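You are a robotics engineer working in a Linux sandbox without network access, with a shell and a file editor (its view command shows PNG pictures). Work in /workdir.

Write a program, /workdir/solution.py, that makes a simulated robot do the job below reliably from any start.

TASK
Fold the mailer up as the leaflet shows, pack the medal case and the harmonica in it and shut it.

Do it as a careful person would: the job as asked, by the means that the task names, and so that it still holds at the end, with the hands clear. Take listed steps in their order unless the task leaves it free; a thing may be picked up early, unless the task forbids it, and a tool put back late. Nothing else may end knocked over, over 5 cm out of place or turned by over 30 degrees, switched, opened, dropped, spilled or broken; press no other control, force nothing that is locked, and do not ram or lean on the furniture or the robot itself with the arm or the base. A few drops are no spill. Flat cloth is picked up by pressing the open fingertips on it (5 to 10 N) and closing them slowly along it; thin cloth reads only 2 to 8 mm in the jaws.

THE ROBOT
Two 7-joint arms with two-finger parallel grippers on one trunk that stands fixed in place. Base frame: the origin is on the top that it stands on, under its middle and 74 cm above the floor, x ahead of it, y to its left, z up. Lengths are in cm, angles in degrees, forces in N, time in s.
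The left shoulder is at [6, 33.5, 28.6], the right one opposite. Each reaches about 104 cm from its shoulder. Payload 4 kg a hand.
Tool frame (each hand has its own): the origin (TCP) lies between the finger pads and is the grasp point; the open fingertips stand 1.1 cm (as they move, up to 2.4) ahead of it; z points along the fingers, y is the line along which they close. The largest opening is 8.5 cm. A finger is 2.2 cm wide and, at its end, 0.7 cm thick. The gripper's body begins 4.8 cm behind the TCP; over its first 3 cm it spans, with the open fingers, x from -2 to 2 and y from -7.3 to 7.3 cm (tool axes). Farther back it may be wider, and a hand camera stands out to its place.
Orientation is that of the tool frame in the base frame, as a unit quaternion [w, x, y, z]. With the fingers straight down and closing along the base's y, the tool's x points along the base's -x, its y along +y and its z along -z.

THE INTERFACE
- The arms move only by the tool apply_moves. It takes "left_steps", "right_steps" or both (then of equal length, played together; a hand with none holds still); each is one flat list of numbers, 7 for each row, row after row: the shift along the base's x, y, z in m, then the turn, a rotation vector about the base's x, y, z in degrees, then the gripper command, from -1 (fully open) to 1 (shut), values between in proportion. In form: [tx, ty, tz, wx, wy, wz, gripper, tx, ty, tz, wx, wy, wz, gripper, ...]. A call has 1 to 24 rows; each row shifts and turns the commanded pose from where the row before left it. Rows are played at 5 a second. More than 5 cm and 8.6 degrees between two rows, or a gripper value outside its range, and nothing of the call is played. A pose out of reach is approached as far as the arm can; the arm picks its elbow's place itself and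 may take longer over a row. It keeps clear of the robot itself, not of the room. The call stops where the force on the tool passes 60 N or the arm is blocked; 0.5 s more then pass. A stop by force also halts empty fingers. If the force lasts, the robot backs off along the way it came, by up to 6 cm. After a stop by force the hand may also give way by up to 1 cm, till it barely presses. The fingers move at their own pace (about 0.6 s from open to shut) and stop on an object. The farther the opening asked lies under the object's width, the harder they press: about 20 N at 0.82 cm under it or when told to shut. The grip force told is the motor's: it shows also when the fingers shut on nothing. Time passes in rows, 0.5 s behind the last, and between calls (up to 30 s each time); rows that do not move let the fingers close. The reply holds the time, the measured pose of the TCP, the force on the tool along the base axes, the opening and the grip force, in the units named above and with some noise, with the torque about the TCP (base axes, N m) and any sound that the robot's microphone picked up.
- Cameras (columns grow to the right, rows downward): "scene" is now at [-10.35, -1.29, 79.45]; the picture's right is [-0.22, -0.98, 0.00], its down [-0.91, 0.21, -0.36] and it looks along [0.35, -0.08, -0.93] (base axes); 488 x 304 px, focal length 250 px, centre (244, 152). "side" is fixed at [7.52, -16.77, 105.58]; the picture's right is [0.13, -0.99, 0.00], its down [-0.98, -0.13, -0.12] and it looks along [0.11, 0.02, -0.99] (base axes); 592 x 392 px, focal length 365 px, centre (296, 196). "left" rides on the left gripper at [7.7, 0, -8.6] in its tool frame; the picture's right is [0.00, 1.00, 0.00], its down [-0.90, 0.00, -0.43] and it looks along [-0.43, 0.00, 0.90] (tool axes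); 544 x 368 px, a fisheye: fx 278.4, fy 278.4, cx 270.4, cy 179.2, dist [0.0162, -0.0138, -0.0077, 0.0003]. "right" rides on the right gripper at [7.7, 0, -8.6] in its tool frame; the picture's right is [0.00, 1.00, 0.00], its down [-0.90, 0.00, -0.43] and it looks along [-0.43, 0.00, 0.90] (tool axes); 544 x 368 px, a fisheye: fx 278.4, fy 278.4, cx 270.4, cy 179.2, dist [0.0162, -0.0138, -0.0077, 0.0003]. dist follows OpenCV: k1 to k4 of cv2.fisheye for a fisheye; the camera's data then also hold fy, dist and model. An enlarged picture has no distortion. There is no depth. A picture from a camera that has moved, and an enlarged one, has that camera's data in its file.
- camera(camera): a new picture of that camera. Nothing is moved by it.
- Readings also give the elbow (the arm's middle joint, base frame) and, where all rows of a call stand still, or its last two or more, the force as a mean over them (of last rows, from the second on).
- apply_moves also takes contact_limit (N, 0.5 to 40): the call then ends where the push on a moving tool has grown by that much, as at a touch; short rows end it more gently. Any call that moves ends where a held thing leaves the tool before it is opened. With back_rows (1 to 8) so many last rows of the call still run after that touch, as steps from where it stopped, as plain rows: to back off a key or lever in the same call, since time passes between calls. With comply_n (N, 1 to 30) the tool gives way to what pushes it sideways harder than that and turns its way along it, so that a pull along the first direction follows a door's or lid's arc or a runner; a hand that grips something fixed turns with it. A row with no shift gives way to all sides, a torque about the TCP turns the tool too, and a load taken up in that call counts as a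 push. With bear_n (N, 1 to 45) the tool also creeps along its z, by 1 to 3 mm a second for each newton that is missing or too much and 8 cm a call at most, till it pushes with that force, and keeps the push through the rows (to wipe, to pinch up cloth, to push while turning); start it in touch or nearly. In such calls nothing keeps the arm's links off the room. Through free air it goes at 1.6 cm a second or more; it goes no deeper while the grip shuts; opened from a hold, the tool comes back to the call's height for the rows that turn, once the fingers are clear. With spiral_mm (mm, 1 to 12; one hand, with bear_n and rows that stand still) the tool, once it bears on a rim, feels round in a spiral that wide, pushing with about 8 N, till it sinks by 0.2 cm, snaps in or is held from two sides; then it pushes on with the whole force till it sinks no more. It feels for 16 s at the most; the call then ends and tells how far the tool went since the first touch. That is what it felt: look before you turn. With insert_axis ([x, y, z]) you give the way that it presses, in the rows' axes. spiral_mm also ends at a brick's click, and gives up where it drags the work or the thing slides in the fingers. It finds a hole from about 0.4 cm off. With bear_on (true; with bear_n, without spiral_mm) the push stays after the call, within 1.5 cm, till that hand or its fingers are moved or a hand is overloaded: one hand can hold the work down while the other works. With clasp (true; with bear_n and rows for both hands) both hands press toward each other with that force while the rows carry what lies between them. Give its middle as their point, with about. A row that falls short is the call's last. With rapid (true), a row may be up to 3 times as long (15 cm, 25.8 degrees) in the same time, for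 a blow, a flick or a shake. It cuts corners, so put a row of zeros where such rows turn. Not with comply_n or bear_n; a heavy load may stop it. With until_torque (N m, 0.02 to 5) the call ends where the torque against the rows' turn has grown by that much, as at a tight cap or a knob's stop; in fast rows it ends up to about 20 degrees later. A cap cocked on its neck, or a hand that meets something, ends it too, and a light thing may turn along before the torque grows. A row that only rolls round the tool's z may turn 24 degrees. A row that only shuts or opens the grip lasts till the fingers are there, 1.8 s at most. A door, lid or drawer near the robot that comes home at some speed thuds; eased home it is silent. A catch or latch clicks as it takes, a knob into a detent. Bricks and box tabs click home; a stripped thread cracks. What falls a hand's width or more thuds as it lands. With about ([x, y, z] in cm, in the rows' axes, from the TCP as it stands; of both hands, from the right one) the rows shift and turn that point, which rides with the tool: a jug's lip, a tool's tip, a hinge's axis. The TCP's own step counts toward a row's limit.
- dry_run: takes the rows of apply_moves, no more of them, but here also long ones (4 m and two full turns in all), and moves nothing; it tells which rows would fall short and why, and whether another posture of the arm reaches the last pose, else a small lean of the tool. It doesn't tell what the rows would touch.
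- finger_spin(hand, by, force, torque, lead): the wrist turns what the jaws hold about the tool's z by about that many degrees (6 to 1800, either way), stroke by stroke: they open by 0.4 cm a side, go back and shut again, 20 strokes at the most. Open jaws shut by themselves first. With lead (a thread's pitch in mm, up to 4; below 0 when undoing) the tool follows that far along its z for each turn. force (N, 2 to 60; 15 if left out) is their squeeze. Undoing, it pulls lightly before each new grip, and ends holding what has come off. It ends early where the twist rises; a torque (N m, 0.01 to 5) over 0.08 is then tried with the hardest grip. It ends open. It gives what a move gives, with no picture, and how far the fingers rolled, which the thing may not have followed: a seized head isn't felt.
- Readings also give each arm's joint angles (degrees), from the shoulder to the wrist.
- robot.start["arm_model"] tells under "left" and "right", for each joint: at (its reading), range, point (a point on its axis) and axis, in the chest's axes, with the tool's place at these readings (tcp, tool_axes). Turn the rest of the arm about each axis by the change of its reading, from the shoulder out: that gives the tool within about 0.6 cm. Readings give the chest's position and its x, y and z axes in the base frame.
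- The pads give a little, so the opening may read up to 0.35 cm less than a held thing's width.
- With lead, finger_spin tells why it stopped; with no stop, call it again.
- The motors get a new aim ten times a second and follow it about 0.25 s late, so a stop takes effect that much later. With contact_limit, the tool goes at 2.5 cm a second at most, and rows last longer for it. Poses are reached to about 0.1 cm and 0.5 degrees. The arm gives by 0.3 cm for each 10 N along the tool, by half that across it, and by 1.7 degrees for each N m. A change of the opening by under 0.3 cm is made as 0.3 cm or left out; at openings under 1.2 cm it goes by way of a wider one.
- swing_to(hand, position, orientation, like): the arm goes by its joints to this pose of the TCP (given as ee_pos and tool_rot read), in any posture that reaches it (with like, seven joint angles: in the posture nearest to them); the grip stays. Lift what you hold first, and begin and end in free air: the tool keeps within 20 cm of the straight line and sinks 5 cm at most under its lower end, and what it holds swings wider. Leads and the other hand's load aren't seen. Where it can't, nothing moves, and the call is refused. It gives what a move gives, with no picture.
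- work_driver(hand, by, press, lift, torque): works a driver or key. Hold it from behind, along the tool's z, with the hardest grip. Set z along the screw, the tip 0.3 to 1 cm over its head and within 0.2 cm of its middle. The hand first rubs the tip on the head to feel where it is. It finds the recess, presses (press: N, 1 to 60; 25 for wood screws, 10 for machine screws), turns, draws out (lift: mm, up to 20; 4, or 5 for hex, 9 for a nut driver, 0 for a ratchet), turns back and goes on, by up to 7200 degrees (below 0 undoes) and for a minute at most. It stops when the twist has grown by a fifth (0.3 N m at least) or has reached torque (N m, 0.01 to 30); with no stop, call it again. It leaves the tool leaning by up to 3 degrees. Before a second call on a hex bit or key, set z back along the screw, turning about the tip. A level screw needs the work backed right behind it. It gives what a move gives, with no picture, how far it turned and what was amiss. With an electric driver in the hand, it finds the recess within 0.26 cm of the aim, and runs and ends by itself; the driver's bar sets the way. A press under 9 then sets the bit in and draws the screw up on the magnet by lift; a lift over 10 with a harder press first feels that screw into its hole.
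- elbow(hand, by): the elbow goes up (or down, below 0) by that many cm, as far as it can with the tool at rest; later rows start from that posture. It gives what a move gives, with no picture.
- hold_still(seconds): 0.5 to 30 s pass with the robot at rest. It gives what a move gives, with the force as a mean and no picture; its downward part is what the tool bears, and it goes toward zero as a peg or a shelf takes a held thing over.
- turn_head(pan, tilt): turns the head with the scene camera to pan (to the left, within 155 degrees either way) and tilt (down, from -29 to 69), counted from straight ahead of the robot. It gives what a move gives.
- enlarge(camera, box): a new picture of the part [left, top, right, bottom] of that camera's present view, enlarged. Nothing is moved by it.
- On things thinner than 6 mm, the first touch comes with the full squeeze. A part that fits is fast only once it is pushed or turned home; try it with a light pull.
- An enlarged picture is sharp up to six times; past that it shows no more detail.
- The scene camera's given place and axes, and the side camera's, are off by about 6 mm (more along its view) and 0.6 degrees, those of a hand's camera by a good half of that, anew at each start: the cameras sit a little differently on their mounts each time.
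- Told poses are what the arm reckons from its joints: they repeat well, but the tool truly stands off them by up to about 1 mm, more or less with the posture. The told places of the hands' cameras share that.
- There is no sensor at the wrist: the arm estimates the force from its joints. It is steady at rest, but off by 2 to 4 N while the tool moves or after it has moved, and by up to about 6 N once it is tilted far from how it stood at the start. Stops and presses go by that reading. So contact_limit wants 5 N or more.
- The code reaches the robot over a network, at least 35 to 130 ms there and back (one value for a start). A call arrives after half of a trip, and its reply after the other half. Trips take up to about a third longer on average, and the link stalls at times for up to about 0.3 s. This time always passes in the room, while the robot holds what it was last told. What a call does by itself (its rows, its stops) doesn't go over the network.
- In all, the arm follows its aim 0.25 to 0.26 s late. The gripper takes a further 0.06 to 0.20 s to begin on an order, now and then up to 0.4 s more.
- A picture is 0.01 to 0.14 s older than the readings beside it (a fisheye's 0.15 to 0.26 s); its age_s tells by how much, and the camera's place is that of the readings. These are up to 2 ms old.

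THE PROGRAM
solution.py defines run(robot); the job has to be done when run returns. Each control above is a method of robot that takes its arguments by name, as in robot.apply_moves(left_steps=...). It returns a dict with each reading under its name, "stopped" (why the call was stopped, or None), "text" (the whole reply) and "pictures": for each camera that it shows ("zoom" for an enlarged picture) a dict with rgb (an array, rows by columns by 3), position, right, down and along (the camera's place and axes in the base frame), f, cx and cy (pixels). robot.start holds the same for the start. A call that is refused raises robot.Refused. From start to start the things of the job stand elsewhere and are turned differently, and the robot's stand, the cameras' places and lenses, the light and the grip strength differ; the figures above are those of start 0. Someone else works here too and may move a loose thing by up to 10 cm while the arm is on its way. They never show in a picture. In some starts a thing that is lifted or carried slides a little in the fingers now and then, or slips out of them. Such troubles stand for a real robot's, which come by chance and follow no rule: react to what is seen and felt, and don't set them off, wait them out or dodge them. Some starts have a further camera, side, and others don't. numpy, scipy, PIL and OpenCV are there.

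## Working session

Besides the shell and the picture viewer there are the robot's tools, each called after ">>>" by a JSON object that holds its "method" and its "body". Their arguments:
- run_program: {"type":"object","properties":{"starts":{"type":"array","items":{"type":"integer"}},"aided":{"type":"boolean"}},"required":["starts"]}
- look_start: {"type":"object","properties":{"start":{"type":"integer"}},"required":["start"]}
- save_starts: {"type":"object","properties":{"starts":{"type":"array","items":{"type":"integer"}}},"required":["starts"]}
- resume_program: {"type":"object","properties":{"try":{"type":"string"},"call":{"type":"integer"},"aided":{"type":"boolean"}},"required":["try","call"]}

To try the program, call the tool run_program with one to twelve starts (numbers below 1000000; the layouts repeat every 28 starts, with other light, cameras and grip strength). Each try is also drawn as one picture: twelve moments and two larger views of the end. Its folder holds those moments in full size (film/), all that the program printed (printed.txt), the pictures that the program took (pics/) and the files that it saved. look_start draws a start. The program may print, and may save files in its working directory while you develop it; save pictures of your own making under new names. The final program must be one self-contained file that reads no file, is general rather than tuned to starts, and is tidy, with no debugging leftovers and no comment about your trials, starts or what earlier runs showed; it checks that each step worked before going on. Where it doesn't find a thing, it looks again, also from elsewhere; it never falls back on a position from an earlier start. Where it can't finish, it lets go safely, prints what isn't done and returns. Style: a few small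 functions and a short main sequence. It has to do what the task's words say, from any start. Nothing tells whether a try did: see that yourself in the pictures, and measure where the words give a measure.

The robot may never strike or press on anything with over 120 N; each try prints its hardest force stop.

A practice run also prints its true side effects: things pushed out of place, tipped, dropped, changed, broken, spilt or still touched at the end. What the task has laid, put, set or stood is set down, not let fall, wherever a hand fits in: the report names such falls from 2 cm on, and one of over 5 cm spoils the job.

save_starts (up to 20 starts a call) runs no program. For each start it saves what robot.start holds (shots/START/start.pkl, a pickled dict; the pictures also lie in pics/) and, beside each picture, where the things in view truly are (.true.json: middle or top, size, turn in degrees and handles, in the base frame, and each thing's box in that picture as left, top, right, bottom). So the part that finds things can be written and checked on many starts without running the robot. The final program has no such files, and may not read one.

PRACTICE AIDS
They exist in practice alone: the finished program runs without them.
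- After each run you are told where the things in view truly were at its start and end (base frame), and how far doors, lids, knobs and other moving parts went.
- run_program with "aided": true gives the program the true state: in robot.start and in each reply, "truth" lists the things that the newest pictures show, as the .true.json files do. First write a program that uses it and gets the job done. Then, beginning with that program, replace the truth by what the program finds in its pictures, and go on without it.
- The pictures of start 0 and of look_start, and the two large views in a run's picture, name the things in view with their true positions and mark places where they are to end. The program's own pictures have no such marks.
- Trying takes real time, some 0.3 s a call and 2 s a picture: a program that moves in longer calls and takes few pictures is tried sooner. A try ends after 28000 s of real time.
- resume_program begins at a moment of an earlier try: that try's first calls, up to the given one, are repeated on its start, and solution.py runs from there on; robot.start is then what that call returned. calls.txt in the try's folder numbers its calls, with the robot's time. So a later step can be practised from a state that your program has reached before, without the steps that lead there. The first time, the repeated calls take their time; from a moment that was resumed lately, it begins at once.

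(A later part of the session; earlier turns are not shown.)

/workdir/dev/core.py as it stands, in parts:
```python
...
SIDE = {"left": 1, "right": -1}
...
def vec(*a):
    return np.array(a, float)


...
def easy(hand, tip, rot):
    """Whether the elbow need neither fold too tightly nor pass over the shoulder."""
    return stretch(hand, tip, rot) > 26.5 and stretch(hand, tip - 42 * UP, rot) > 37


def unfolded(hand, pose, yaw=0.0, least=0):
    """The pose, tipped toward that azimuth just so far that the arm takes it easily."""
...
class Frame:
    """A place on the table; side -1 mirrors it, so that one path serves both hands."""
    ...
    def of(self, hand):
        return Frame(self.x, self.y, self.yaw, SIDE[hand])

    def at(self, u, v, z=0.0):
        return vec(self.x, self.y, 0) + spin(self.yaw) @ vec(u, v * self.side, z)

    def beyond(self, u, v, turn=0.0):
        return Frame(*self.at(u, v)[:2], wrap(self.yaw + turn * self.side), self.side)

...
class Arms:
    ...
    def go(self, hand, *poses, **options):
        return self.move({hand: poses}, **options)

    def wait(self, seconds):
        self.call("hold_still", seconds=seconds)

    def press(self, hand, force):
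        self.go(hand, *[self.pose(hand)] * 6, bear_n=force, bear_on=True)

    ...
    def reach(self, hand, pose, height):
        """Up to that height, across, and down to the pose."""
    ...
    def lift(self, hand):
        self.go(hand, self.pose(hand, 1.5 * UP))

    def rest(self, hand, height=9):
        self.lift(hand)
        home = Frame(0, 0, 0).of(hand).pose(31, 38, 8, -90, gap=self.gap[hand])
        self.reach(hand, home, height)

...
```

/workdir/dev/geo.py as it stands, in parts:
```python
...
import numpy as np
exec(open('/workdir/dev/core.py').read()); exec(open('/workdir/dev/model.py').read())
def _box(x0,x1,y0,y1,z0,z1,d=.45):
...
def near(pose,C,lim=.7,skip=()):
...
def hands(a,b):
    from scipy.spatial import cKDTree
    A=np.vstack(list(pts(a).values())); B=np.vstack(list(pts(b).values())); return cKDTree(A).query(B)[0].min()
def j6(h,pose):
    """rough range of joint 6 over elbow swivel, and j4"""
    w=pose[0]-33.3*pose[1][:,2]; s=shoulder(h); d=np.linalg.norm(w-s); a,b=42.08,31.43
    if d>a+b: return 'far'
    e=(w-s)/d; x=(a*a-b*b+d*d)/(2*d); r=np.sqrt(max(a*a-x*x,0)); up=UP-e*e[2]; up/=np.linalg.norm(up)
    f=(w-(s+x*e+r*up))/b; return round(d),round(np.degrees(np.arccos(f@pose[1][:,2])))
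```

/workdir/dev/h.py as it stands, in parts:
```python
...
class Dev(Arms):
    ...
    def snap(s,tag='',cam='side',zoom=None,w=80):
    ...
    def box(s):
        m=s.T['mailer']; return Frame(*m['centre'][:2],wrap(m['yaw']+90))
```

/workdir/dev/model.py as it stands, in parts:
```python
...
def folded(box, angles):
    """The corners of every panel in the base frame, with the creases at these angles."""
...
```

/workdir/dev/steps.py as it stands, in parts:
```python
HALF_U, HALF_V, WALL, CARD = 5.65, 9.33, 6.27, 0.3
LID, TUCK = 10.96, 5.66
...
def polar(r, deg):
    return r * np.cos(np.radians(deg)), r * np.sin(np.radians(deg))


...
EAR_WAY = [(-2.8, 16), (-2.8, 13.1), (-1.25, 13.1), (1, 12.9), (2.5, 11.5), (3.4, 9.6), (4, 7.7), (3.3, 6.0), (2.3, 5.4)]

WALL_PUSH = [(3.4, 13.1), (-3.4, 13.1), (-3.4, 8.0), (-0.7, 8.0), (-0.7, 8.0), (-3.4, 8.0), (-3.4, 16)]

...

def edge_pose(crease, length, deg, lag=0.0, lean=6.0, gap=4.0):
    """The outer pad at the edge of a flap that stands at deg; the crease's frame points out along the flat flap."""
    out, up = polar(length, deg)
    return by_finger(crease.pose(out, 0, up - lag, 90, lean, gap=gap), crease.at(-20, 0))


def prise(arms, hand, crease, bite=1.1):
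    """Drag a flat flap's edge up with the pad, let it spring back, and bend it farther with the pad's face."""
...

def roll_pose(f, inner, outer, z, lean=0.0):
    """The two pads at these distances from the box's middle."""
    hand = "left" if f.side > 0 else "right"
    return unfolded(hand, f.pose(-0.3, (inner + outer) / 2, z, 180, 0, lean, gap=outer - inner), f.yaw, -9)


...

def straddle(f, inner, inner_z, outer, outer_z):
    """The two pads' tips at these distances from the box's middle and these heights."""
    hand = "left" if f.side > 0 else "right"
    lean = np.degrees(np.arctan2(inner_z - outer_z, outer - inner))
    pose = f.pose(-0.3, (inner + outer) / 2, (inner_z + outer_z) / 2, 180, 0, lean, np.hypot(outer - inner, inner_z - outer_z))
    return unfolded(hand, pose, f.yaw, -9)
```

```bash
cd /workdir && cat > dev/t.py <<'E'
def run(robot):
    s=Dev(robot); s.gap.update(left=8.5,right=4.2); s.quiet=True
    s.snap('0'); f=s.box().of('right'); H='right'
    def G(*ps):
        for i in range(4):
            if s.go(H,*[straddle(f,*p) if len(p)==4 else roll_pose(f,*p) for p in ps],step=.5,go_on=True): break
            ps=ps[-1:]
        s.snap(str(ps[-1]))
    G((6.3,7.35,11,6.1),(6.3,7.3,9.6,6.2)); G((8.1,7.25,9.6,6.8))
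    G((8.1,6.6,9.6,6.15)); G((8.1,6.0,9.6,5.65)); G((8.1,5.3,9.6,5.1)); G((8.1,9.6,4.3)); G((8.2,9.55,3.0)); G((8.3,9.5,2.0));  G((8.5,9.45,1.0))
    G(*[(8.95,9.05,1)]*4); G(*[(7.5,10.5,1)]*3)
E
dev/mk steps t
```

```text
(no output)
```

>>> {"method": "resume_program", "body": {"try": "048_start19", "call": 163, "aided": true}}

```text
start 19: the program ran to its end; ended at 272 s after 35 calls; force stops 0; side effects: kb box is still touched; kb box right inner is still touched; kb box left side is still touched; picture: runs/056_start19/film.png
truly, at the start (base frame, cm): mailer middle [20.2, -0.4, 0.2], turned 63.0 degrees; medal case middle [16.4, -39.7, 1.0], turned -122.0 degrees; mailer inside top [19.9, -0.2, 0.3], turned 63.0 degrees; harmonica middle [28.0, 41.8, 1.0], turned 156.0 degrees; mailer right front ear middle [33.2, 5.8, 0.2], turned to -0.0 degrees (shut 90.0, open 0.0); mailer right inner wall middle [29.1, 16.8, 0.2], turned to 0.0 degrees (shut 90.0, open 0.0); mailer right wall top middle [27.5, 13.8, 0.2], turned to 0.0 degrees (shut 90.0, open 0.0); mailer right outer wall middle [25.9, 10.7, 0.2], turned to -0.0 degrees (shut 90.0, open 0.0); mailer front wall middle [28.0, -4.4, 0.2], turned to 0.0 degrees (shut 90.0, open 0.0); mailer right back ear middle [17.8, 13.8, 0.2], turned to 0.0 degrees (shut 90.0, open 0.0); fan vane middle [-1.5, -78.7, 3.0], turned -90.0 degrees; fan vane middle [-1.5, -66.3, 3.0], turned 90.0 degrees; mailer back wall middle [12.4, 3.6, 0.2], turned to -0.0 degrees (shut 90.0, open 0.0); mailer right lid wing middle [9.5, 16.9, 0.2], turned to 0.0 degrees (shut 90.0, open 0.0)
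truly, at the end (base frame, cm): mailer middle [21.3, 3.4, 0.2], turned -74.0 degrees; medal case middle [16.4, -39.7, 1.0], turned -122.0 degrees; mailer inside top [21.7, 3.5, 0.3], turned -74.0 degrees; harmonica middle [28.0, 41.8, 1.0], turned 156.0 degrees; mailer right outer wall middle [23.8, -5.6, 3.3], turned to 89.9 degrees (shut 90.0, open 0.0); mailer right inner wall middle [23.5, -4.5, 3.9], turned to 119.8 degrees (shut 90.0, open 0.0); mailer right front ear middle [20.4, -6.2, 3.4], turned to 89.5 degrees (shut 90.0, open 0.0); mailer right wall top middle [23.7, -5.4, 6.7], turned to 48.9 degrees (shut 90.0, open 0.0); mailer right back ear middle [27.0, -4.4, 3.4], turned to 89.5 degrees (shut 90.0, open 0.0); mailer left outer wall middle [17.9, 15.4, 0.1], turned to -0.1 degrees (shut 90.0, open 0.0); mailer left front ear middle [12.3, 12.8, 3.1], turned to -4.5 degrees (shut 90.0, open 0.0); mailer left wall top middle [17.0, 18.8, 0.1], turned to 0.9 degrees (shut 90.0, open 0.0); mailer left back ear middle [24.0, 16.1, 3.1], turned to -4.3 degrees (shut 90.0, open 0.0); mailer front wall middle [15.6, 1.8, 3.3], turned to 85.2 degrees (shut 90.0, open 0.0); mailer left inner wall middle [16.0, 22.1, 0.2], turned to -0.0 degrees (shut 90.0, open 0.0); mailer right lid wing middle [29.8, -5.2, 12.0], turned to -0.9 degrees (shut 90.0, open 0.0)
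truly, parts that move: mailer right front ear turns from 90 (shut) to 0 (open) degrees: -0 at the start, -0 to 96.2 on the way, 89.5 at the end; mailer right inner wall turns from 90 (shut) to 0 (open) degrees: 0 at the start, 0 to 137.5 on the way, 119.8 at the end; mailer right wall top turns from 90 (shut) to 0 (open) degrees: 0 at the start, 0 to 59.5 on the way, 48.9 at the end; mailer right outer wall turns from 90 (shut) to 0 (open) degrees: -0 at the start, -0 to 90.6 on the way, 89.9 at the end; mailer front wall turns from 90 (shut) to 0 (open) degrees: 0 at the start, 0 to 85.3 on the way, 85.2 at the end; mailer right back ear turns from 90 (shut) to 0 (open) degrees: 0 at the start, 0 to 92.9 on the way, 89.5 at the end; mailer back wall turns from 90 (shut) to 0 (open) degrees: -0 at the start, -0 to -0 on the way, -0 at the end; mailer right lid wing turns from 90 (shut) to 0 (open) degrees: 0 at the start, -0.9 to 0 on the way, -0.9 at the end
```

```bash
cd /workdir && dev/lg
```

```text
#2 SNAP 0 FW=85 LBE=-4 LFE=-4 LWT=1 RBE=93 RFE=96 RIW=64 RDW=-1 ROW=83 RWT=11 box=(21.3, 3.4, 0.2, 16.0, 0)
#5 SNAP (6.3, 7.3, 9.6, 6.2) RIW=77 ROW=91 rF[-2, -4, 4] g3.5
#8 SNAP (8.1, 7.25, 9.6, 6.8) RIW=79 ROW=89 RWT=9 rF[-1, 2, 4] g1.4
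#11 SNAP (8.1, 6.6, 9.6, 6.15) RIW=98 ROW=90 RWT=10 rF[-2, 0, 10] g1.4
#14 SNAP (8.1, 6.0, 9.6, 5.65) RFE=95 RIW=124 ROW=89 RWT=11 rF[1, 1, 6] g1.4
#17 SNAP (8.1, 5.3, 9.6, 5.1) RBE=90 RFE=90 RIW=138 ROW=90 RWT=9 rF[-2, 0, 8] g1.4
#20 SNAP (8.1, 9.6, 4.3) RIW=137 RWT=16 rF[2, -2, 16] g1.6
#23 SNAP (8.2, 9.55, 3.0) RIW=127 RWT=41 rF[0, 2, 11] g1.5
#26 SNAP (8.3, 9.5, 2.0) RIW=124 RWT=49 rF[2, 2, 11] g1.3
#29 SNAP (8.5, 9.45, 1.0) RIW=122 RWT=57 rF[0, 1, 11] g1.0
#32 SNAP (8.95, 9.05, 1) RIW=120 RWT=60 rF[1, 2, 7] g0.9
#35 SNAP (7.5, 10.5, 1) RWT=49 rF[1, 3, 1] g3.0
```

```bash
cd /workdir && python3 - <<'E'
s=open('dev/t.py').read()
a=s.index("    G((6.3,7.35"); b=s.index("    G(*[(8.95")
s=s[:a]+'''    G((6,8.2,8.55,7.6),(6,7.8,8.55,7.15)); G((5.9,7.2,8.45,6.6)); G((5.7,6.6,8.3,6.25)); G((5.6,6.1,8.25,6.0))
    G((5.8,6.75,8.35,7.15),(5.8,6.7,12.3,7.3),(5.8,6.7,12.3,5.85),(5.6,6.6,9.6,5.9))
    G((8.1,6.7,9.6,6.3))
    G((8.1,6.0,9.6,5.65)); G((8.1,5.3,9.6,5.1)); G((8.1,9.6,4.3)); G((8.2,9.55,3.0)); G((8.3,9.5,2.0));  G((8.5,9.45,1.0))
'''+s[b:]
open('dev/t.py','w').write(s)
E
dev/mk steps t
```

```text
(no output)
```

>>> {"method": "resume_program", "body": {"try": "048_start19", "call": 163, "aided": true}}

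```text
start 19: the program ran to its end; ended at 282 s after 46 calls; force stops 0; side effects: kb box is still touched; kb box left side is still touched; picture: runs/057_start19/film.png
truly, at the start (base frame, cm): mailer middle [20.2, -0.4, 0.2], turned 63.0 degrees; medal case middle [16.4, -39.7, 1.0], turned -122.0 degrees; mailer inside top [19.9, -0.2, 0.3], turned 63.0 degrees; harmonica middle [28.0, 41.8, 1.0], turned 156.0 degrees; mailer right front ear middle [33.2, 5.8, 0.2], turned to -0.0 degrees (shut 90.0, open 0.0); mailer right inner wall middle [29.1, 16.8, 0.2], turned to 0.0 degrees (shut 90.0, open 0.0); mailer right wall top middle [27.5, 13.8, 0.2], turned to 0.0 degrees (shut 90.0, open 0.0); mailer right outer wall middle [25.9, 10.7, 0.2], turned to -0.0 degrees (shut 90.0, open 0.0); mailer front wall middle [28.0, -4.4, 0.2], turned to 0.0 degrees (shut 90.0, open 0.0); mailer right back ear middle [17.8, 13.8, 0.2], turned to 0.0 degrees (shut 90.0, open 0.0); fan vane middle [-1.5, -78.7, 3.0], turned -90.0 degrees; fan vane middle [-1.5, -66.3, 3.0], turned 90.0 degrees; mailer back wall middle [12.4, 3.6, 0.2], turned to -0.0 degrees (shut 90.0, open 0.0); mailer right lid wing middle [9.5, 16.9, 0.2], turned to 0.0 degrees (shut 90.0, open 0.0)
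truly, at the end (base frame, cm): mailer middle [21.3, 3.4, 0.2], turned -74.0 degrees; medal case middle [16.4, -39.7, 1.0], turned -122.0 degrees; mailer inside top [21.7, 3.5, 0.3], turned -74.0 degrees; harmonica middle [28.0, 41.8, 1.0], turned 156.0 degrees; mailer right inner wall middle [23.6, -4.9, 3.5], turned to 97.6 degrees (shut 90.0, open 0.0); mailer right outer wall middle [23.8, -5.6, 3.3], turned to 89.6 degrees (shut 90.0, open 0.0); mailer right front ear middle [20.6, -6.2, 3.3], turned to 89.5 degrees (shut 90.0, open 0.0); mailer right wall top middle [23.7, -5.3, 6.5], turned to 81.7 degrees (shut 90.0, open 0.0); mailer right back ear middle [26.8, -4.4, 3.3], turned to 89.5 degrees (shut 90.0, open 0.0); mailer left outer wall middle [17.9, 15.4, 0.1], turned to -0.1 degrees (shut 90.0, open 0.0); mailer left front ear middle [12.4, 12.8, 3.2], turned to -4.5 degrees (shut 90.0, open 0.0); mailer left wall top middle [17.0, 18.8, 0.1], turned to 0.9 degrees (shut 90.0, open 0.0); mailer left back ear middle [23.9, 16.0, 3.2], turned to -4.3 degrees (shut 90.0, open 0.0); mailer front wall middle [15.7, 1.8, 3.3], turned to 87.9 degrees (shut 90.0, open 0.0); mailer left inner wall middle [16.0, 22.1, 0.2], turned to -0.0 degrees (shut 90.0, open 0.0); mailer right lid wing middle [29.2, -5.3, 12.0], turned to -0.9 degrees (shut 90.0, open 0.0)
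truly, parts that move: mailer right front ear turns from 90 (shut) to 0 (open) degrees: -0 at the start, -0 to 110.6 on the way, 89.5 at the end; mailer right inner wall turns from 90 (shut) to 0 (open) degrees: 0 at the start, 0 to 97.9 on the way, 97.6 at the end; mailer right wall top turns from 90 (shut) to 0 (open) degrees: 0 at the start, 0 to 83.3 on the way, 81.7 at the end; mailer right outer wall turns from 90 (shut) to 0 (open) degrees: -0 at the start, -0 to 91.7 on the way, 89.6 at the end; mailer front wall turns from 90 (shut) to 0 (open) degrees: 0 at the start, 0 to 87.9 on the way, 87.9 at the end; mailer right back ear turns from 90 (shut) to 0 (open) degrees: 0 at the start, 0 to 108 on the way, 89.5 at the end; mailer back wall turns from 90 (shut) to 0 (open) degrees: -0 at the start, -0 to -0 on the way, -0 at the end; mailer right lid wing turns from 90 (shut) to 0 (open) degrees: 0 at the start, -0.9 to 0 on the way, -0.9 at the end
```

```bash
cd /workdir && dev/lg
```

```text
#2 SNAP 0 FW=85 LBE=-4 LFE=-4 LWT=1 RBE=93 RFE=96 RIW=64 RDW=-1 ROW=83 RWT=11 box=(21.3, 3.4, 0.2, 16.0, 0)
#5 SNAP (6, 7.8, 8.55, 7.15) RBE=96 RFE=97 RIW=63 ROW=91 RWT=13 rF[0, -3, 11] g2.6
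#8 SNAP (5.9, 7.2, 8.45, 6.6) RBE=107 RFE=109 RIW=48 ROW=92 RWT=40 rF[2, -4, 12] g2.7
#11 SNAP (5.7, 6.6, 8.3, 6.25) D=8 RBE=108 RFE=111 RIW=42 RWT=69 rF[0, -3, 12] g2.7
#14 SNAP (5.6, 6.1, 8.25, 6.0) RBE=107 RFE=110 RIW=43 rF[1, -1, 8] g2.8
#17 SNAP (5.6, 6.6, 9.6, 5.9) RBE=93 RFE=98 RIW=48 ROW=88 RWT=52 rF[1, -2, 2] g4.1
#20 SNAP (8.1, 6.7, 9.6, 6.3) RIW=53 ROW=90 RWT=58 rF[-3, 0, 3] g1.4
#23 SNAP (8.1, 6.0, 9.6, 5.65) RFE=96 RIW=54 ROW=89 RWT=73 rF[0, 0, 8] g1.7
#26 SNAP (8.1, 5.3, 9.6, 5.1) RBE=90 RFE=90 RIW=83 rF[0, 0, 5] g1.5
#27 t=270 r[23.5, -5.1, 4.6] F[2, 0, 3] g1.5 j61,25,-5,134,30,18,103 sw3 stopped in row 2 (right hand): the held thing left the tool; the commanded pose is now the measured one
#30 SNAP (8.1, 9.6, 4.3) RBE=89 RFE=89 RIW=84 RWT=83 rF[4, 0, 5] g1.5
#33 SNAP (8.2, 9.55, 3.0) RIW=88 RWT=81 rF[0, 2, 13] g1.6
#36 SNAP (8.3, 9.5, 2.0) RIW=89 RWT=79 rF[1, -1, 29] g1.6
#37 t=277 r[23.5, -5.3, 1.3] F[0, 2, 2] g1.0 j66,31,3,135,34,10,98 sw-0 heard: click, click stopped in row 3 (right hand): the held thing left the tool; the commanded pose is now the measured one
#40 SNAP (8.5, 9.45, 1.0) FW=88 RBE=90 RFE=90 RIW=98 ROW=90 RWT=83 rF[0, 1, 5] g1.0
#43 SNAP (8.95, 9.05, 1)  rF[-1, 1, 8] g0.9
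#46 SNAP (7.5, 10.5, 1) RWT=82 rF[0, 2, 1] g3.0
```

```bash
cd /workdir
python3 - <<'E'
s=open('dev/steps.py').read()
a=s.index("WALL_PUSH = "); b=s.index("def edge_pose")
s=s[:a]+'''
def ear_pose(hand, box, end, inward, v, z=2.9):
    """A shut finger by the front (end -1) or back (end 1) ear; at the back the hand leans out, under the lid's wing."""
    f = box.of(hand)
    if end > 0:
        return unfolded(hand, f.pose(5.8 - inward, v, z, 180, 0, 58), box.yaw, int(np.interp(inward, (-2, 2), (-16, 0))))
    return unfolded(hand, f.pose(inward - 5.8, v + 0.6, z, 180), box.yaw, -3)


def fold_ear(arms, hand, box, end):
    """Fold the ear far in; then stroke its top edge inward, which sets its wall upright again."""
    way = [ear_pose(hand, box, end, *p) for p in EAR_WAY]
    arms.reach(hand, way[0], 13)
    arms.go(hand, *way[1:], step=1, go_on=True)
    arms.snap('ear155')
    arms.wait(8)
    arms.go(hand, *way[:4:-1], *[ear_pose(hand, box, end, *p) for p in ((3.4, 12), (3.4, 12, 8.5), (2.1, 8, 8.5))], step=1.5, go_on=True)
    arms.snap('ear')
    low = 5.85 + 0.1 * end
    arms.go(hand, *[ear_pose(hand, box, end, d, 8, z) for d, z in [(2.1, low + 0.55)] * 2 + [(3.9, low)] * 2], step=0.5, go_on=True)
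    arms.snap('dragged')
    arms.go(hand, ear_pose(hand, box, end, 3.9, 8, 8.5), ear_pose(hand, box, end, 2.2, 16, 8.5), go_on=True)
    arms.snap('off')


'''+s[b:]
a=s.index("def roll_pose")
s=s[:a]+'''def straddle(f, inner, inner_z, outer, outer_z):
    """The two pads' tips at these distances from the box's middle and these heights."""
    hand = "left" if f.side > 0 else "right"
    lean = np.degrees(np.arctan2(inner_z - outer_z, outer - inner))
    pose = f.pose(-0.3, (inner + outer) / 2, (inner_z + outer_z) / 2, 180, 0, lean, np.hypot(outer - inner, inner_z - outer_z))
    return unfolded(hand, pose, f.yaw, -9)


def scoop(f, v, z, lean):
    hand = "left" if f.side > 0 else "right"
    return unfolded(hand, f.pose(-0.3, v, z, 180, 0, lean), f.yaw, -9)


SCOOP_WAY = [(23.5, 0.7, 10), (22.4, 0.7, 10), (21.4, 1.6, 14), (20.3, 3.1, 18), (17.6, 5.7, 12)]
RAISE_WAY = [(13.9, 7.9, 14.5, 7.9), (10.3, 8.7, 13, 8.7), (7.3, 8.3, 11.5, 8.3), (6, 8.2, 8.55, 7.6)]
CRUSH_WAY = [(6, 7.8, 8.55, 7.15), (5.9, 7.2, 8.45, 6.6), (5.7, 6.6, 8.3, 6.25), (5.7, 6.6, 8.3, 6.25)]
STRADDLE_WAY = [(5.8, 6.75, 8.35, 7.15), (5.8, 6.7, 12.3, 7.3), (5.8, 6.7, 12.3, 5.85), (5.6, 6.6, 9.6, 5.9), (8.1, 6.7, 9.6, 6.3)]
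WIPE_WAY = [(8.1, 6.0, 9.6, 5.65), (8.1, 5.1, 9.6, 5.0), (8.1, 4.2, 9.6, 4.2), (7.8, 3, 9.6, 3), (7.3, 1.2, 9.6, 1.2)]


def roll_side(arms, hand, box):
    f = box.of(hand)
    prise(arms, hand, f.beyond(0.6, 16.03, 90))
    way = [scoop(f, *p) for p in SCOOP_WAY]
    arms.reach(hand, way[0], 5)
    arms.go(hand, *way[1:], *[straddle(f, *p) for p in RAISE_WAY], step=1.0, go_on=True)
    arms.snap('up')
    for part in (CRUSH_WAY, STRADDLE_WAY):
        arms.go(hand, *[straddle(f, *p) for p in part], step=0.5, go_on=True)
        arms.snap('part')
    for p in WIPE_WAY:
        arms.insist(hand, straddle(f, *p), step=0.5)
        arms.snap(str(p))
    for p in ((8.3, 1.2, 9.5, 1.2), (9, 1.2, 9, 1.2)):
        arms.insist(hand, *[straddle(f, *p)] * 4)
        arms.snap('pinched')
    arms.insist(hand, *[straddle(f, 7.5, 1.2, 10.5, 1.2)] * 3)
    arms.snap('open')


def side_grip(box, hand, gap=0.0, z=0.9):
    return box.of(hand).pose(-2.3, 9.0, z, 180, 5, gap=gap)
'''
open('dev/steps.py','w').write(s)
s=open('dev/core.py').read()
s=s.replace('''    def wait(self''','''    def insist(self, hand, *poses, **options):
        """Go on where card that slides between the pads is taken for a lost thing."""
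        for _ in range(5):
            done = self.go(hand, *poses, go_on=True, **options)
            if "left the tool" not in str(self.now["stopped"]):
                break
        return done

    def wait(self''')
open('dev/core.py','w').write(s)
E
cat > dev/t.py <<'E'
def run(robot):
    s=Dev(robot); s.gap.update(left=8.5,right=3); s.quiet=True
    s.snap('0'); b=s.box()
    s.go('right',side_grip(b,'right',3),*[side_grip(b,'right')]*4); s.snap('grip')
    s.lift('left'); s.rest('left',14); s.snap('rest')
    fr=[Frame(*(vec(b.x,b.y,b.yaw)+(vec(21.5,-3,-15)-vec(b.x,b.y,b.yaw))*k/6)) for k in range(1,7)]
    s.go('right',*[side_grip(f,'right') for f in fr],step=1.5,turn=4); s.snap('moved')
    s.press('right',30); s.snap('pressed')
    fold_ear(s,'left',s.box(),1)
    fold_ear(s,'left',s.box(),-1)
    roll_side(s,'left',s.box())
E
dev/mk steps t; tail -2 runs/057*/calls.txt
```

```text
208 281.6 s camera
209 281.7 s camera
```

>>> {"method": "resume_program", "body": {"try": "057_start19", "call": 209, "aided": true}}

```text
start 19: the program ran to its end; ended at 402 s after 103 calls; force stops 0; side effects: kb box is still touched; kb box right side is still touched; kb box right inner is still touched; picture: runs/058_start19/film.png
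truly, at the start (base frame, cm): mailer middle [20.2, -0.4, 0.2], turned 63.0 degrees; medal case middle [16.4, -39.7, 1.0], turned -122.0 degrees; mailer inside top [19.9, -0.2, 0.3], turned 63.0 degrees; harmonica middle [28.0, 41.8, 1.0], turned 156.0 degrees; mailer right front ear middle [33.2, 5.8, 0.2], turned to -0.0 degrees (shut 90.0, open 0.0); mailer right inner wall middle [29.1, 16.8, 0.2], turned to 0.0 degrees (shut 90.0, open 0.0); mailer right wall top middle [27.5, 13.8, 0.2], turned to 0.0 degrees (shut 90.0, open 0.0); mailer right outer wall middle [25.9, 10.7, 0.2], turned to -0.0 degrees (shut 90.0, open 0.0); mailer front wall middle [28.0, -4.4, 0.2], turned to 0.0 degrees (shut 90.0, open 0.0); mailer right back ear middle [17.8, 13.8, 0.2], turned to 0.0 degrees (shut 90.0, open 0.0); fan vane middle [-1.5, -78.7, 3.0], turned -90.0 degrees; fan vane middle [-1.5, -66.3, 3.0], turned 90.0 degrees; mailer back wall middle [12.4, 3.6, 0.2], turned to -0.0 degrees (shut 90.0, open 0.0); mailer right lid wing middle [9.5, 16.9, 0.2], turned to 0.0 degrees (shut 90.0, open 0.0)
truly, at the end (base frame, cm): mailer middle [21.3, -2.9, 0.2], turned -105.0 degrees; medal case middle [16.4, -39.7, 1.0], turned -122.0 degrees; mailer inside top [21.7, -3.0, 0.3], turned -105.0 degrees; harmonica middle [28.0, 41.8, 1.0], turned 156.0 degrees; mailer left outer wall middle [23.7, 6.2, 3.3], turned to 89.9 degrees (shut 90.0, open 0.0); mailer left inner wall middle [23.5, 5.5, 3.6], turned to 109.6 degrees (shut 90.0, open 0.0); mailer right front ear middle [16.0, -10.8, 3.1], turned to 89.5 degrees (shut 90.0, open 0.0); mailer right outer wall middle [18.9, -11.9, 3.3], turned to 89.6 degrees (shut 90.0, open 0.0); mailer right inner wall middle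 [19.1, -11.3, 3.4], turned to 94.9 degrees (shut 90.0, open 0.0); mailer left front ear middle [20.6, 6.6, 3.1], turned to 89.6 degrees (shut 90.0, open 0.0); mailer left wall top middle [23.6, 5.8, 6.6], turned to 69.2 degrees (shut 90.0, open 0.0); mailer left back ear middle [26.6, 5.1, 3.1], turned to 89.6 degrees (shut 90.0, open 0.0); mailer right wall top middle [19.0, -11.6, 6.5], turned to 85.6 degrees (shut 90.0, open 0.0); mailer right back ear middle [22.0, -12.4, 3.1], turned to 89.5 degrees (shut 90.0, open 0.0); mailer front wall middle [15.9, -1.4, 3.3], turned to 91.0 degrees (shut 90.0, open 0.0); mailer left lid wing middle [29.3, 5.9, 12.0], turned to 0.3 degrees (shut 90.0, open 0.0)
truly, parts that move: mailer right front ear turns from 90 (shut) to 0 (open) degrees: -0 at the start, -0 to 110.6 on the way, 89.5 at the end; mailer right inner wall turns from 90 (shut) to 0 (open) degrees: 0 at the start, 0 to 98.6 on the way, 94.9 at the end; mailer right wall top turns from 90 (shut) to 0 (open) degrees: 0 at the start, 0 to 85.6 on the way, 85.6 at the end; mailer right outer wall turns from 90 (shut) to 0 (open) degrees: -0 at the start, -0 to 91.7 on the way, 89.6 at the end; mailer front wall turns from 90 (shut) to 0 (open) degrees: 0 at the start, 0 to 91.2 on the way, 91 at the end; mailer right back ear turns from 90 (shut) to 0 (open) degrees: 0 at the start, 0 to 108 on the way, 89.5 at the end; mailer back wall turns from 90 (shut) to 0 (open) degrees: -0 at the start, -0 to 91.3 on the way, 91.1 at the end; mailer right lid wing turns from 90 (shut) to 0 (open) degrees: 0 at the start, -0.9 to 0 on the way, -0.8 at the end
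```

```bash
cd /workdir && dev/lg
```

```text
#2 SNAP 0 FW=88 LBE=-4 LFE=-4 LWT=1 RBE=90 RFE=90 RIW=98 RDW=-1 ROW=90 RWT=82 box=(21.3, 3.4, 0.2, 16.0, 0)
#5 SNAP grip  rF[0, 0, 0] g0.9
#6 t=285 l[16.5, 11.3, 0.5] F[1, 1, 2] g8.5 j48,34,-13,143,29,5,77 sw8 stopped in row 1 (left hand): the held thing left the tool; the commanded pose is now the measured one
#12 SNAP rest BW=87 LDW=1 RIW=99 TF=-1 box=(21.2, 3.3, 0.2, 16.0, 0) lF[1, 1, 1] g8.5
#15 SNAP moved box=(21.4, -3.0, 0.2, -15.0, 0) rF[2, 2, 3] g0.9
#18 SNAP pressed  rF[2, -1, 32] g0.9
#24 SNAP ear155 BW=88 LBE=164 RIW=98 box=(21.4, -2.9, 0.2, -15.0, 0) lF[-2, 0, 2] g0.0
#28 SNAP ear LBE=97 RWT=83 lF[-4, 0, 4] g0.0
#31 SNAP dragged BW=91 LBE=98 RIW=97 lF[3, -1, 11] g0.0
#34 SNAP off LBE=96 lF[-2, -1, 3] g0.0
#40 SNAP ear155 LFE=165 RWT=84 lF[2, -1, 1] g0.0
#44 SNAP ear LFE=97 RIW=96 box=(21.4, -2.8, 0.2, -15.0, 0) lF[1, 2, 1] g0.0
#47 SNAP dragged FW=91 RWT=85 lF[-2, 1, 9] g0.0
#50 SNAP off LFE=96 lF[0, 0, 2] g0.0
#57 SNAP p1 LIW=40 LWT=14 RIW=95 box=(21.2, -3.1, 0.2, -15.0, 0) lF[0, 3, 2] g4.0
#60 SNAP p2 LIW=9 LWT=-2 lF[1, 0, 3] g4.0
#63 SNAP p3 LIW=48 LOW=6 LWT=13 lF[0, 2, 3] g4.0
#66 SNAP p4 LIW=21 LOW=1 LWT=1 lF[2, 0, 1] g4.0
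#72 SNAP up LIW=60 LDW=0 LOW=90 LWT=11 RWT=86 box=(21.3, -3.0, 0.2, -15.0, 0) lF[1, 2, 3] g2.6
#75 SNAP part LBE=97 LIW=37 LOW=91 LWT=68 lF[0, 3, 12] g2.6
#76 t=388 l[23.4, 5.8, 6.7] F[-1, 1, 7] g1.6 j23,22,-31,140,25,7,119 sw13 stopped in row 17 (left hand): the held thing left the tool; the commanded pose is now the measured one
#78 SNAP part LIW=47 LOW=85 LWT=54 lF[-1, 1, 7] g1.6
#81 SNAP (8.1, 6.0, 9.6, 5.65) LIW=53 LOW=86 LWT=76 lF[0, 1, 8] g1.6
#82 t=391 l[23.3, 5.6, 5.3] F[1, 1, 1] g1.4 j54,23,-9,137,34,13,101 sw5 stopped in row 2 (left hand): the held thing left the tool; the commanded pose is now the measured one
#85 SNAP (8.1, 5.1, 9.6, 5.0) LBE=90 LFE=90 LIW=81 LOW=89 LWT=81 lF[-2, -2, 1] g1.4
#88 SNAP (8.1, 4.2, 9.6, 4.2) LIW=82 LWT=84 lF[-1, -3, 10] g1.4
#91 SNAP (7.8, 3, 9.6, 3) LIW=84 LWT=83 lF[-2, -4, 5] g1.7
#94 SNAP (7.3, 1.2, 9.6, 1.2) LIW=86 LWT=82 box=(21.3, -2.9, 0.2, -15.0, 0) lF[-1, -1, 1] g2.4
#97 SNAP pinched LIW=108 LOW=90 LWT=70 lF[-1, -3, 5] g1.2
#100 SNAP pinched LIW=110 lF[1, -6, 2] g0.9
#103 SNAP open LWT=69 lF[3, 0, 1] g3.0
```

```bash
cd /workdir && cat > dev/t.py <<'E'
def run(robot):
    s=Dev(robot); s.gap.update(left=3,right=0); s.quiet=True
    s.snap('0'); f=s.box().of('left'); H='left'
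    def G(*ps):
        s.insist(H,*[straddle(f,a,z,b,z) for a,b,z in ps],step=.4); s.snap(str(ps[-1])+' %.0f'%s.now[H+'_gripper_force'])
    G((7.5,10.5,2.8),(8.2,9.8,2.8))
    g=.75
    G(*[(9-g/2,9+g/2,2.8)]*4)
    for z in (1.8,.7): G((9-g/2,9+g/2,z))
    G(*[(7.5,10.5,1)]*3)
    G((7.5,10.5,8))
    for z in (6.9,6.4,6.0): G((8.9,8.9,8),(8.9,8.9,z))
    G((8.9,8.9,8))
E
dev/mk steps t; tail -1 runs/058*/calls.txt
```

```text
312 402.0 s camera
```

>>> {"method": "resume_program", "body": {"try": "058_start19", "call": 312, "aided": true}}

```text
start 19: the program ran to its end; ended at 423 s after 32 calls; force stops 0; side effects: kb box is still touched; kb box right side is still touched; kb box right inner is still touched; picture: runs/059_start19/film.png
truly, at the start (base frame, cm): mailer middle [20.2, -0.4, 0.2], turned 63.0 degrees; medal case middle [16.4, -39.7, 1.0], turned -122.0 degrees; mailer inside top [19.9, -0.2, 0.3], turned 63.0 degrees; harmonica middle [28.0, 41.8, 1.0], turned 156.0 degrees; mailer right front ear middle [33.2, 5.8, 0.2], turned to -0.0 degrees (shut 90.0, open 0.0); mailer right inner wall middle [29.1, 16.8, 0.2], turned to 0.0 degrees (shut 90.0, open 0.0); mailer right wall top middle [27.5, 13.8, 0.2], turned to 0.0 degrees (shut 90.0, open 0.0); mailer right outer wall middle [25.9, 10.7, 0.2], turned to -0.0 degrees (shut 90.0, open 0.0); mailer front wall middle [28.0, -4.4, 0.2], turned to 0.0 degrees (shut 90.0, open 0.0); mailer right back ear middle [17.8, 13.8, 0.2], turned to 0.0 degrees (shut 90.0, open 0.0); fan vane middle [-1.5, -78.7, 3.0], turned -90.0 degrees; fan vane middle [-1.5, -66.3, 3.0], turned 90.0 degrees; mailer back wall middle [12.4, 3.6, 0.2], turned to -0.0 degrees (shut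 90.0, open 0.0); mailer right lid wing middle [9.5, 16.9, 0.2], turned to 0.0 degrees (shut 90.0, open 0.0)
truly, at the end (base frame, cm): mailer middle [21.4, -2.8, 0.2], turned -105.0 degrees; medal case middle [16.4, -39.7, 1.0], turned -122.0 degrees; mailer inside top [21.7, -2.9, 0.3], turned -105.0 degrees; harmonica middle [28.0, 41.8, 1.0], turned 156.0 degrees; mailer right front ear middle [16.1, -10.8, 3.1], turned to 89.5 degrees (shut 90.0, open 0.0); mailer right outer wall middle [19.0, -11.9, 3.3], turned to 89.6 degrees (shut 90.0, open 0.0); mailer right inner wall middle [19.1, -11.2, 3.4], turned to 94.9 degrees (shut 90.0, open 0.0); mailer left wall top middle [23.7, 5.9, 6.5], turned to 82.5 degrees (shut 90.0, open 0.0); mailer right wall top middle [19.1, -11.6, 6.5], turned to 85.6 degrees (shut 90.0, open 0.0); mailer right back ear middle [22.0, -12.3, 3.1], turned to 89.5 degrees (shut 90.0, open 0.0); mailer left lid wing middle [29.3, 5.9, 12.0], turned to 0.3 degrees (shut 90.0, open 0.0); mailer left inner wall middle [23.6, 5.5, 3.4], turned to 96.8 degrees (shut 90.0, open 0.0); mailer left outer wall middle [23.7, 6.2, 3.3], turned to 89.6 degrees (shut 90.0, open 0.0); mailer left front ear middle [20.7, 6.6, 3.1], turned to 90.0 degrees (shut 90.0, open 0.0); mailer left back ear middle [26.6, 5.1, 3.1], turned to 90.0 degrees (shut 90.0, open 0.0); mailer front wall middle [15.9, -1.4, 3.3], turned to 90.9 degrees (shut 90.0, open 0.0)
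truly, parts that move: mailer right front ear turns from 90 (shut) to 0 (open) degrees: -0 at the start, -0 to 89.6 on the way, 89.5 at the end; mailer right inner wall turns from 90 (shut) to 0 (open) degrees: 0 at the start, 0 to 98.6 on the way, 94.9 at the end; mailer right wall top turns from 90 (shut) to 0 (open) degrees: 0 at the start, 0 to 85.6 on the way, 85.6 at the end; mailer right outer wall turns from 90 (shut) to 0 (open) degrees: -0 at the start, -0 to 90 on the way, 89.6 at the end; mailer front wall turns from 90 (shut) to 0 (open) degrees: 0 at the start, 0 to 91.2 on the way, 90.9 at the end; mailer right back ear turns from 90 (shut) to 0 (open) degrees: 0 at the start, 0 to 89.6 on the way, 89.5 at the end; mailer back wall turns from 90 (shut) to 0 (open) degrees: -0 at the start, -0 to 91.3 on the way, 91.1 at the end; mailer right lid wing turns from 90 (shut) to 0 (open) degrees: 0 at the start, -0.9 to 0 on the way, -0.8 at the end
```

```bash
cd /workdir && dev/lg
```

```text
#2 SNAP 0 FW=91 LBE=90 LFE=90 LIW=110 LOW=90 LWT=69 RBE=90 RFE=90 RIW=95 ROW=90 RWT=86 box=(21.3, -2.9, 0.2, -15.0, 0)
#5 SNAP (8.2, 9.8, 2.8) 0  lF[0, 0, 0] g1.6
#8 SNAP (8.625, 9.375, 2.8) 8 LIW=111 lF[0, 0, 2] g0.9
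#11 SNAP (8.625, 9.375, 1.8) 9 LIW=106 LWT=75 lF[0, 1, 12] g0.9
#14 SNAP (8.625, 9.375, 0.7) 8 LIW=102 LWT=78 lF[0, 1, 11] g0.9
#17 SNAP (7.5, 10.5, 1) 0  lF[1, 0, 2] g3.0
#20 SNAP (7.5, 10.5, 8) 0  lF[-1, 2, 0] g3.0
#23 SNAP (8.9, 8.9, 6.9) 29 box=(21.3, -2.8, 0.2, -15.0, 0) lF[1, 0, 2] g0.0
#24 t=418 l[23.4, 5.7, 6.8] F[2, 1, 9] g0.0 j54,22,-14,133,32,24,100 sw6 heard: click, click
#26 SNAP (8.9, 8.9, 6.4) 26 LIW=98 LWT=81 lF[2, 1, 9] g0.0
#29 SNAP (8.9, 8.9, 6.0) 26 LWT=83 box=(21.4, -2.8, 0.2, -15.0, 0) lF[0, 1, 18] g0.0
#32 SNAP (8.9, 8.9, 8) 29 LIW=97 LWT=82 lF[0, 0, 0] g0.0
```

```bash
cd /workdir
cat > dev/lid.py <<'E'


def on_lid(deg, along, ahead=0.0):
    """u and z of a point so far up the lid, which stands at deg, and so far in front of it."""
    (cos, sin) = polar(1, deg)
    return HALF_U + along * cos - ahead * sin, WALL + 0.15 + along * sin + ahead * cos


def from_side(f, u, v, z, roll, gap):
    """The hand level, pointing at the box from its side; at a roll of 90 the camera is on top."""
    inward, (du, dz) = f.at(0, -1) - f.at(0, 0), polar(1, roll)
    camera = f.at(du, 0, dz) - f.at(0, 0)
    return f.at(u, v, z), np.column_stack([camera, np.cross(inward, camera), inward]), gap


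def tuck_pose(f, lid, deg, v=5.8, gap=0.0):
    out, ahead = polar(3.5, deg)
    u, z = on_lid(lid, LID + out, ahead)
    return from_side(f, u, v, z, lid + deg, gap)


def fold_tuck(arms, hand, box, lid):
    f = box.of(hand)
    arms.reach(hand, tuck_pose(f, lid, 0, 17, 4), 12)
    arms.go(hand, tuck_pose(f, lid, 0, gap=4), *[tuck_pose(f, lid, 0)] * 4, go_on=True)
    arms.snap('tuck0')
    arms.go(hand, *[tuck_pose(f, lid, a) for a in range(5, 116, 5)], go_on=True)
    arms.snap('tuck115')
    arms.go(hand, *[tuck_pose(f, lid, a) for a in range(110, 59, -10)], *[tuck_pose(f, lid, 60, gap=3)] * 3, tuck_pose(f, lid, 60, 17, 3), go_on=True)
    arms.snap('tuck')


def wing_pose(f, lid, v, front, rear=-2.0):
    u, z = on_lid(lid, 5, (front + rear) / 2)
    return from_side(f, u, v, z, lid, front - rear)


WING_WAY = [(17, -2), (12, -2), (11.8, 0.8), (10.7, 2.9), (8.9, 3.7), (7, 3.6), (5.3, 2.5), (4.8, 1.2, -1.2)]


def fold_wing(arms, hand, box, lid):
    f = box.of(hand)
    way = [wing_pose(f, lid, *p) for p in WING_WAY]
    for p in way[:3], way[3:5], way[5:6], way[6:]:
        arms.go(hand, *p, step=1, go_on=True)
        arms.snap('wing')
    arms.insist(hand, *[wing_pose(f, lid, 4.8, 0.25, 0.25)] * 4)
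    arms.snap('hem')
    arms.wait(8)
    arms.insist(hand, wing_pose(f, lid, 4.8, 1.2, -1.2), step=1)
    arms.insist(hand, wing_pose(f, lid, 7, 3.6), step=1)
    arms.go(hand, wing_pose(f, lid, 17, 3.6), go_on=True)
    arms.snap('wing done')
E
cat > /tmp/g.py <<'E'
import sys
exec(open('/workdir/dev/geo.py').read()); exec(open('/workdir/dev/steps.py').read()); exec(open('/workdir/dev/lid.py').read())
b=Frame(21.4,-2.8,-15); f=b.of('left')
A={'front':90,'back':91,'lid':8}
for s_ in SIDE: A.update({f'{s_} {k}':90 for k in('front ear','back ear','outer','top','inner')})
hold=side_grip(b,'right',.9)
for T in (0,60,90,115):
    p=tuck_pose(f,99,T); print(T,j6('left',p),easy('left',*p[:2]),near(p,folded(b,{**A,'tuck':T}),skip=[('finger','tuck')]),round(hands(p,hold),1), near(hold,folded(b,{**A,'tuck':T}),skip=['right inner','right outer','right top','right front ear','right back ear']))
for w,W in zip(WING_WAY,(0,0,25,55,85,110,140,165)):
    p=wing_pose(f,99,*w); print(w,j6('left',p),easy('left',*p[:2]),near(p,folded(b,{**A,'tuck':58,'left wing':W}),skip=[('finger','left wing')]),round(hands(p,hold),1))
E
python3 /tmp/g.py
```

```text
0 (30, 87) True [] 10.5 ['finger/floor 0.5', 'base/tuck -0.1', 'block/lid -0.1', 'block/right wing -0.1']
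60 (28, 84) True [] 10.2 ['finger/floor 0.5', 'base/tuck -0.1', 'block/lid -0.1', 'block/right wing -0.1']
90 (29, 83) True [] 9.9 ['finger/floor 0.5', 'base/tuck -0.1', 'block/lid -0.1', 'block/right wing -0.1']
115 (30, 83) True ['link/left wing -0.1'] 9.2 ['finger/floor 0.5', 'base/tuck -0.1', 'block/lid -0.1', 'block/tuck 0.7', 'block/right wing -0.1']
(17, -2) (40, 87) True [] 20.4
(12, -2) (38, 86) True [] 15.7
(11.8, 0.8) (37, 85) True [] 14.7
(10.7, 2.9) (36, 84) True [] 13.3
(8.9, 3.7) (35, 83) True [] 11.5
(7, 3.6) (35, 84) True [] 9.6
(5.3, 2.5) (34, 85) True [] 8.0
(4.8, 1.2, -1.2) (35, 86) True [] 7.8
```

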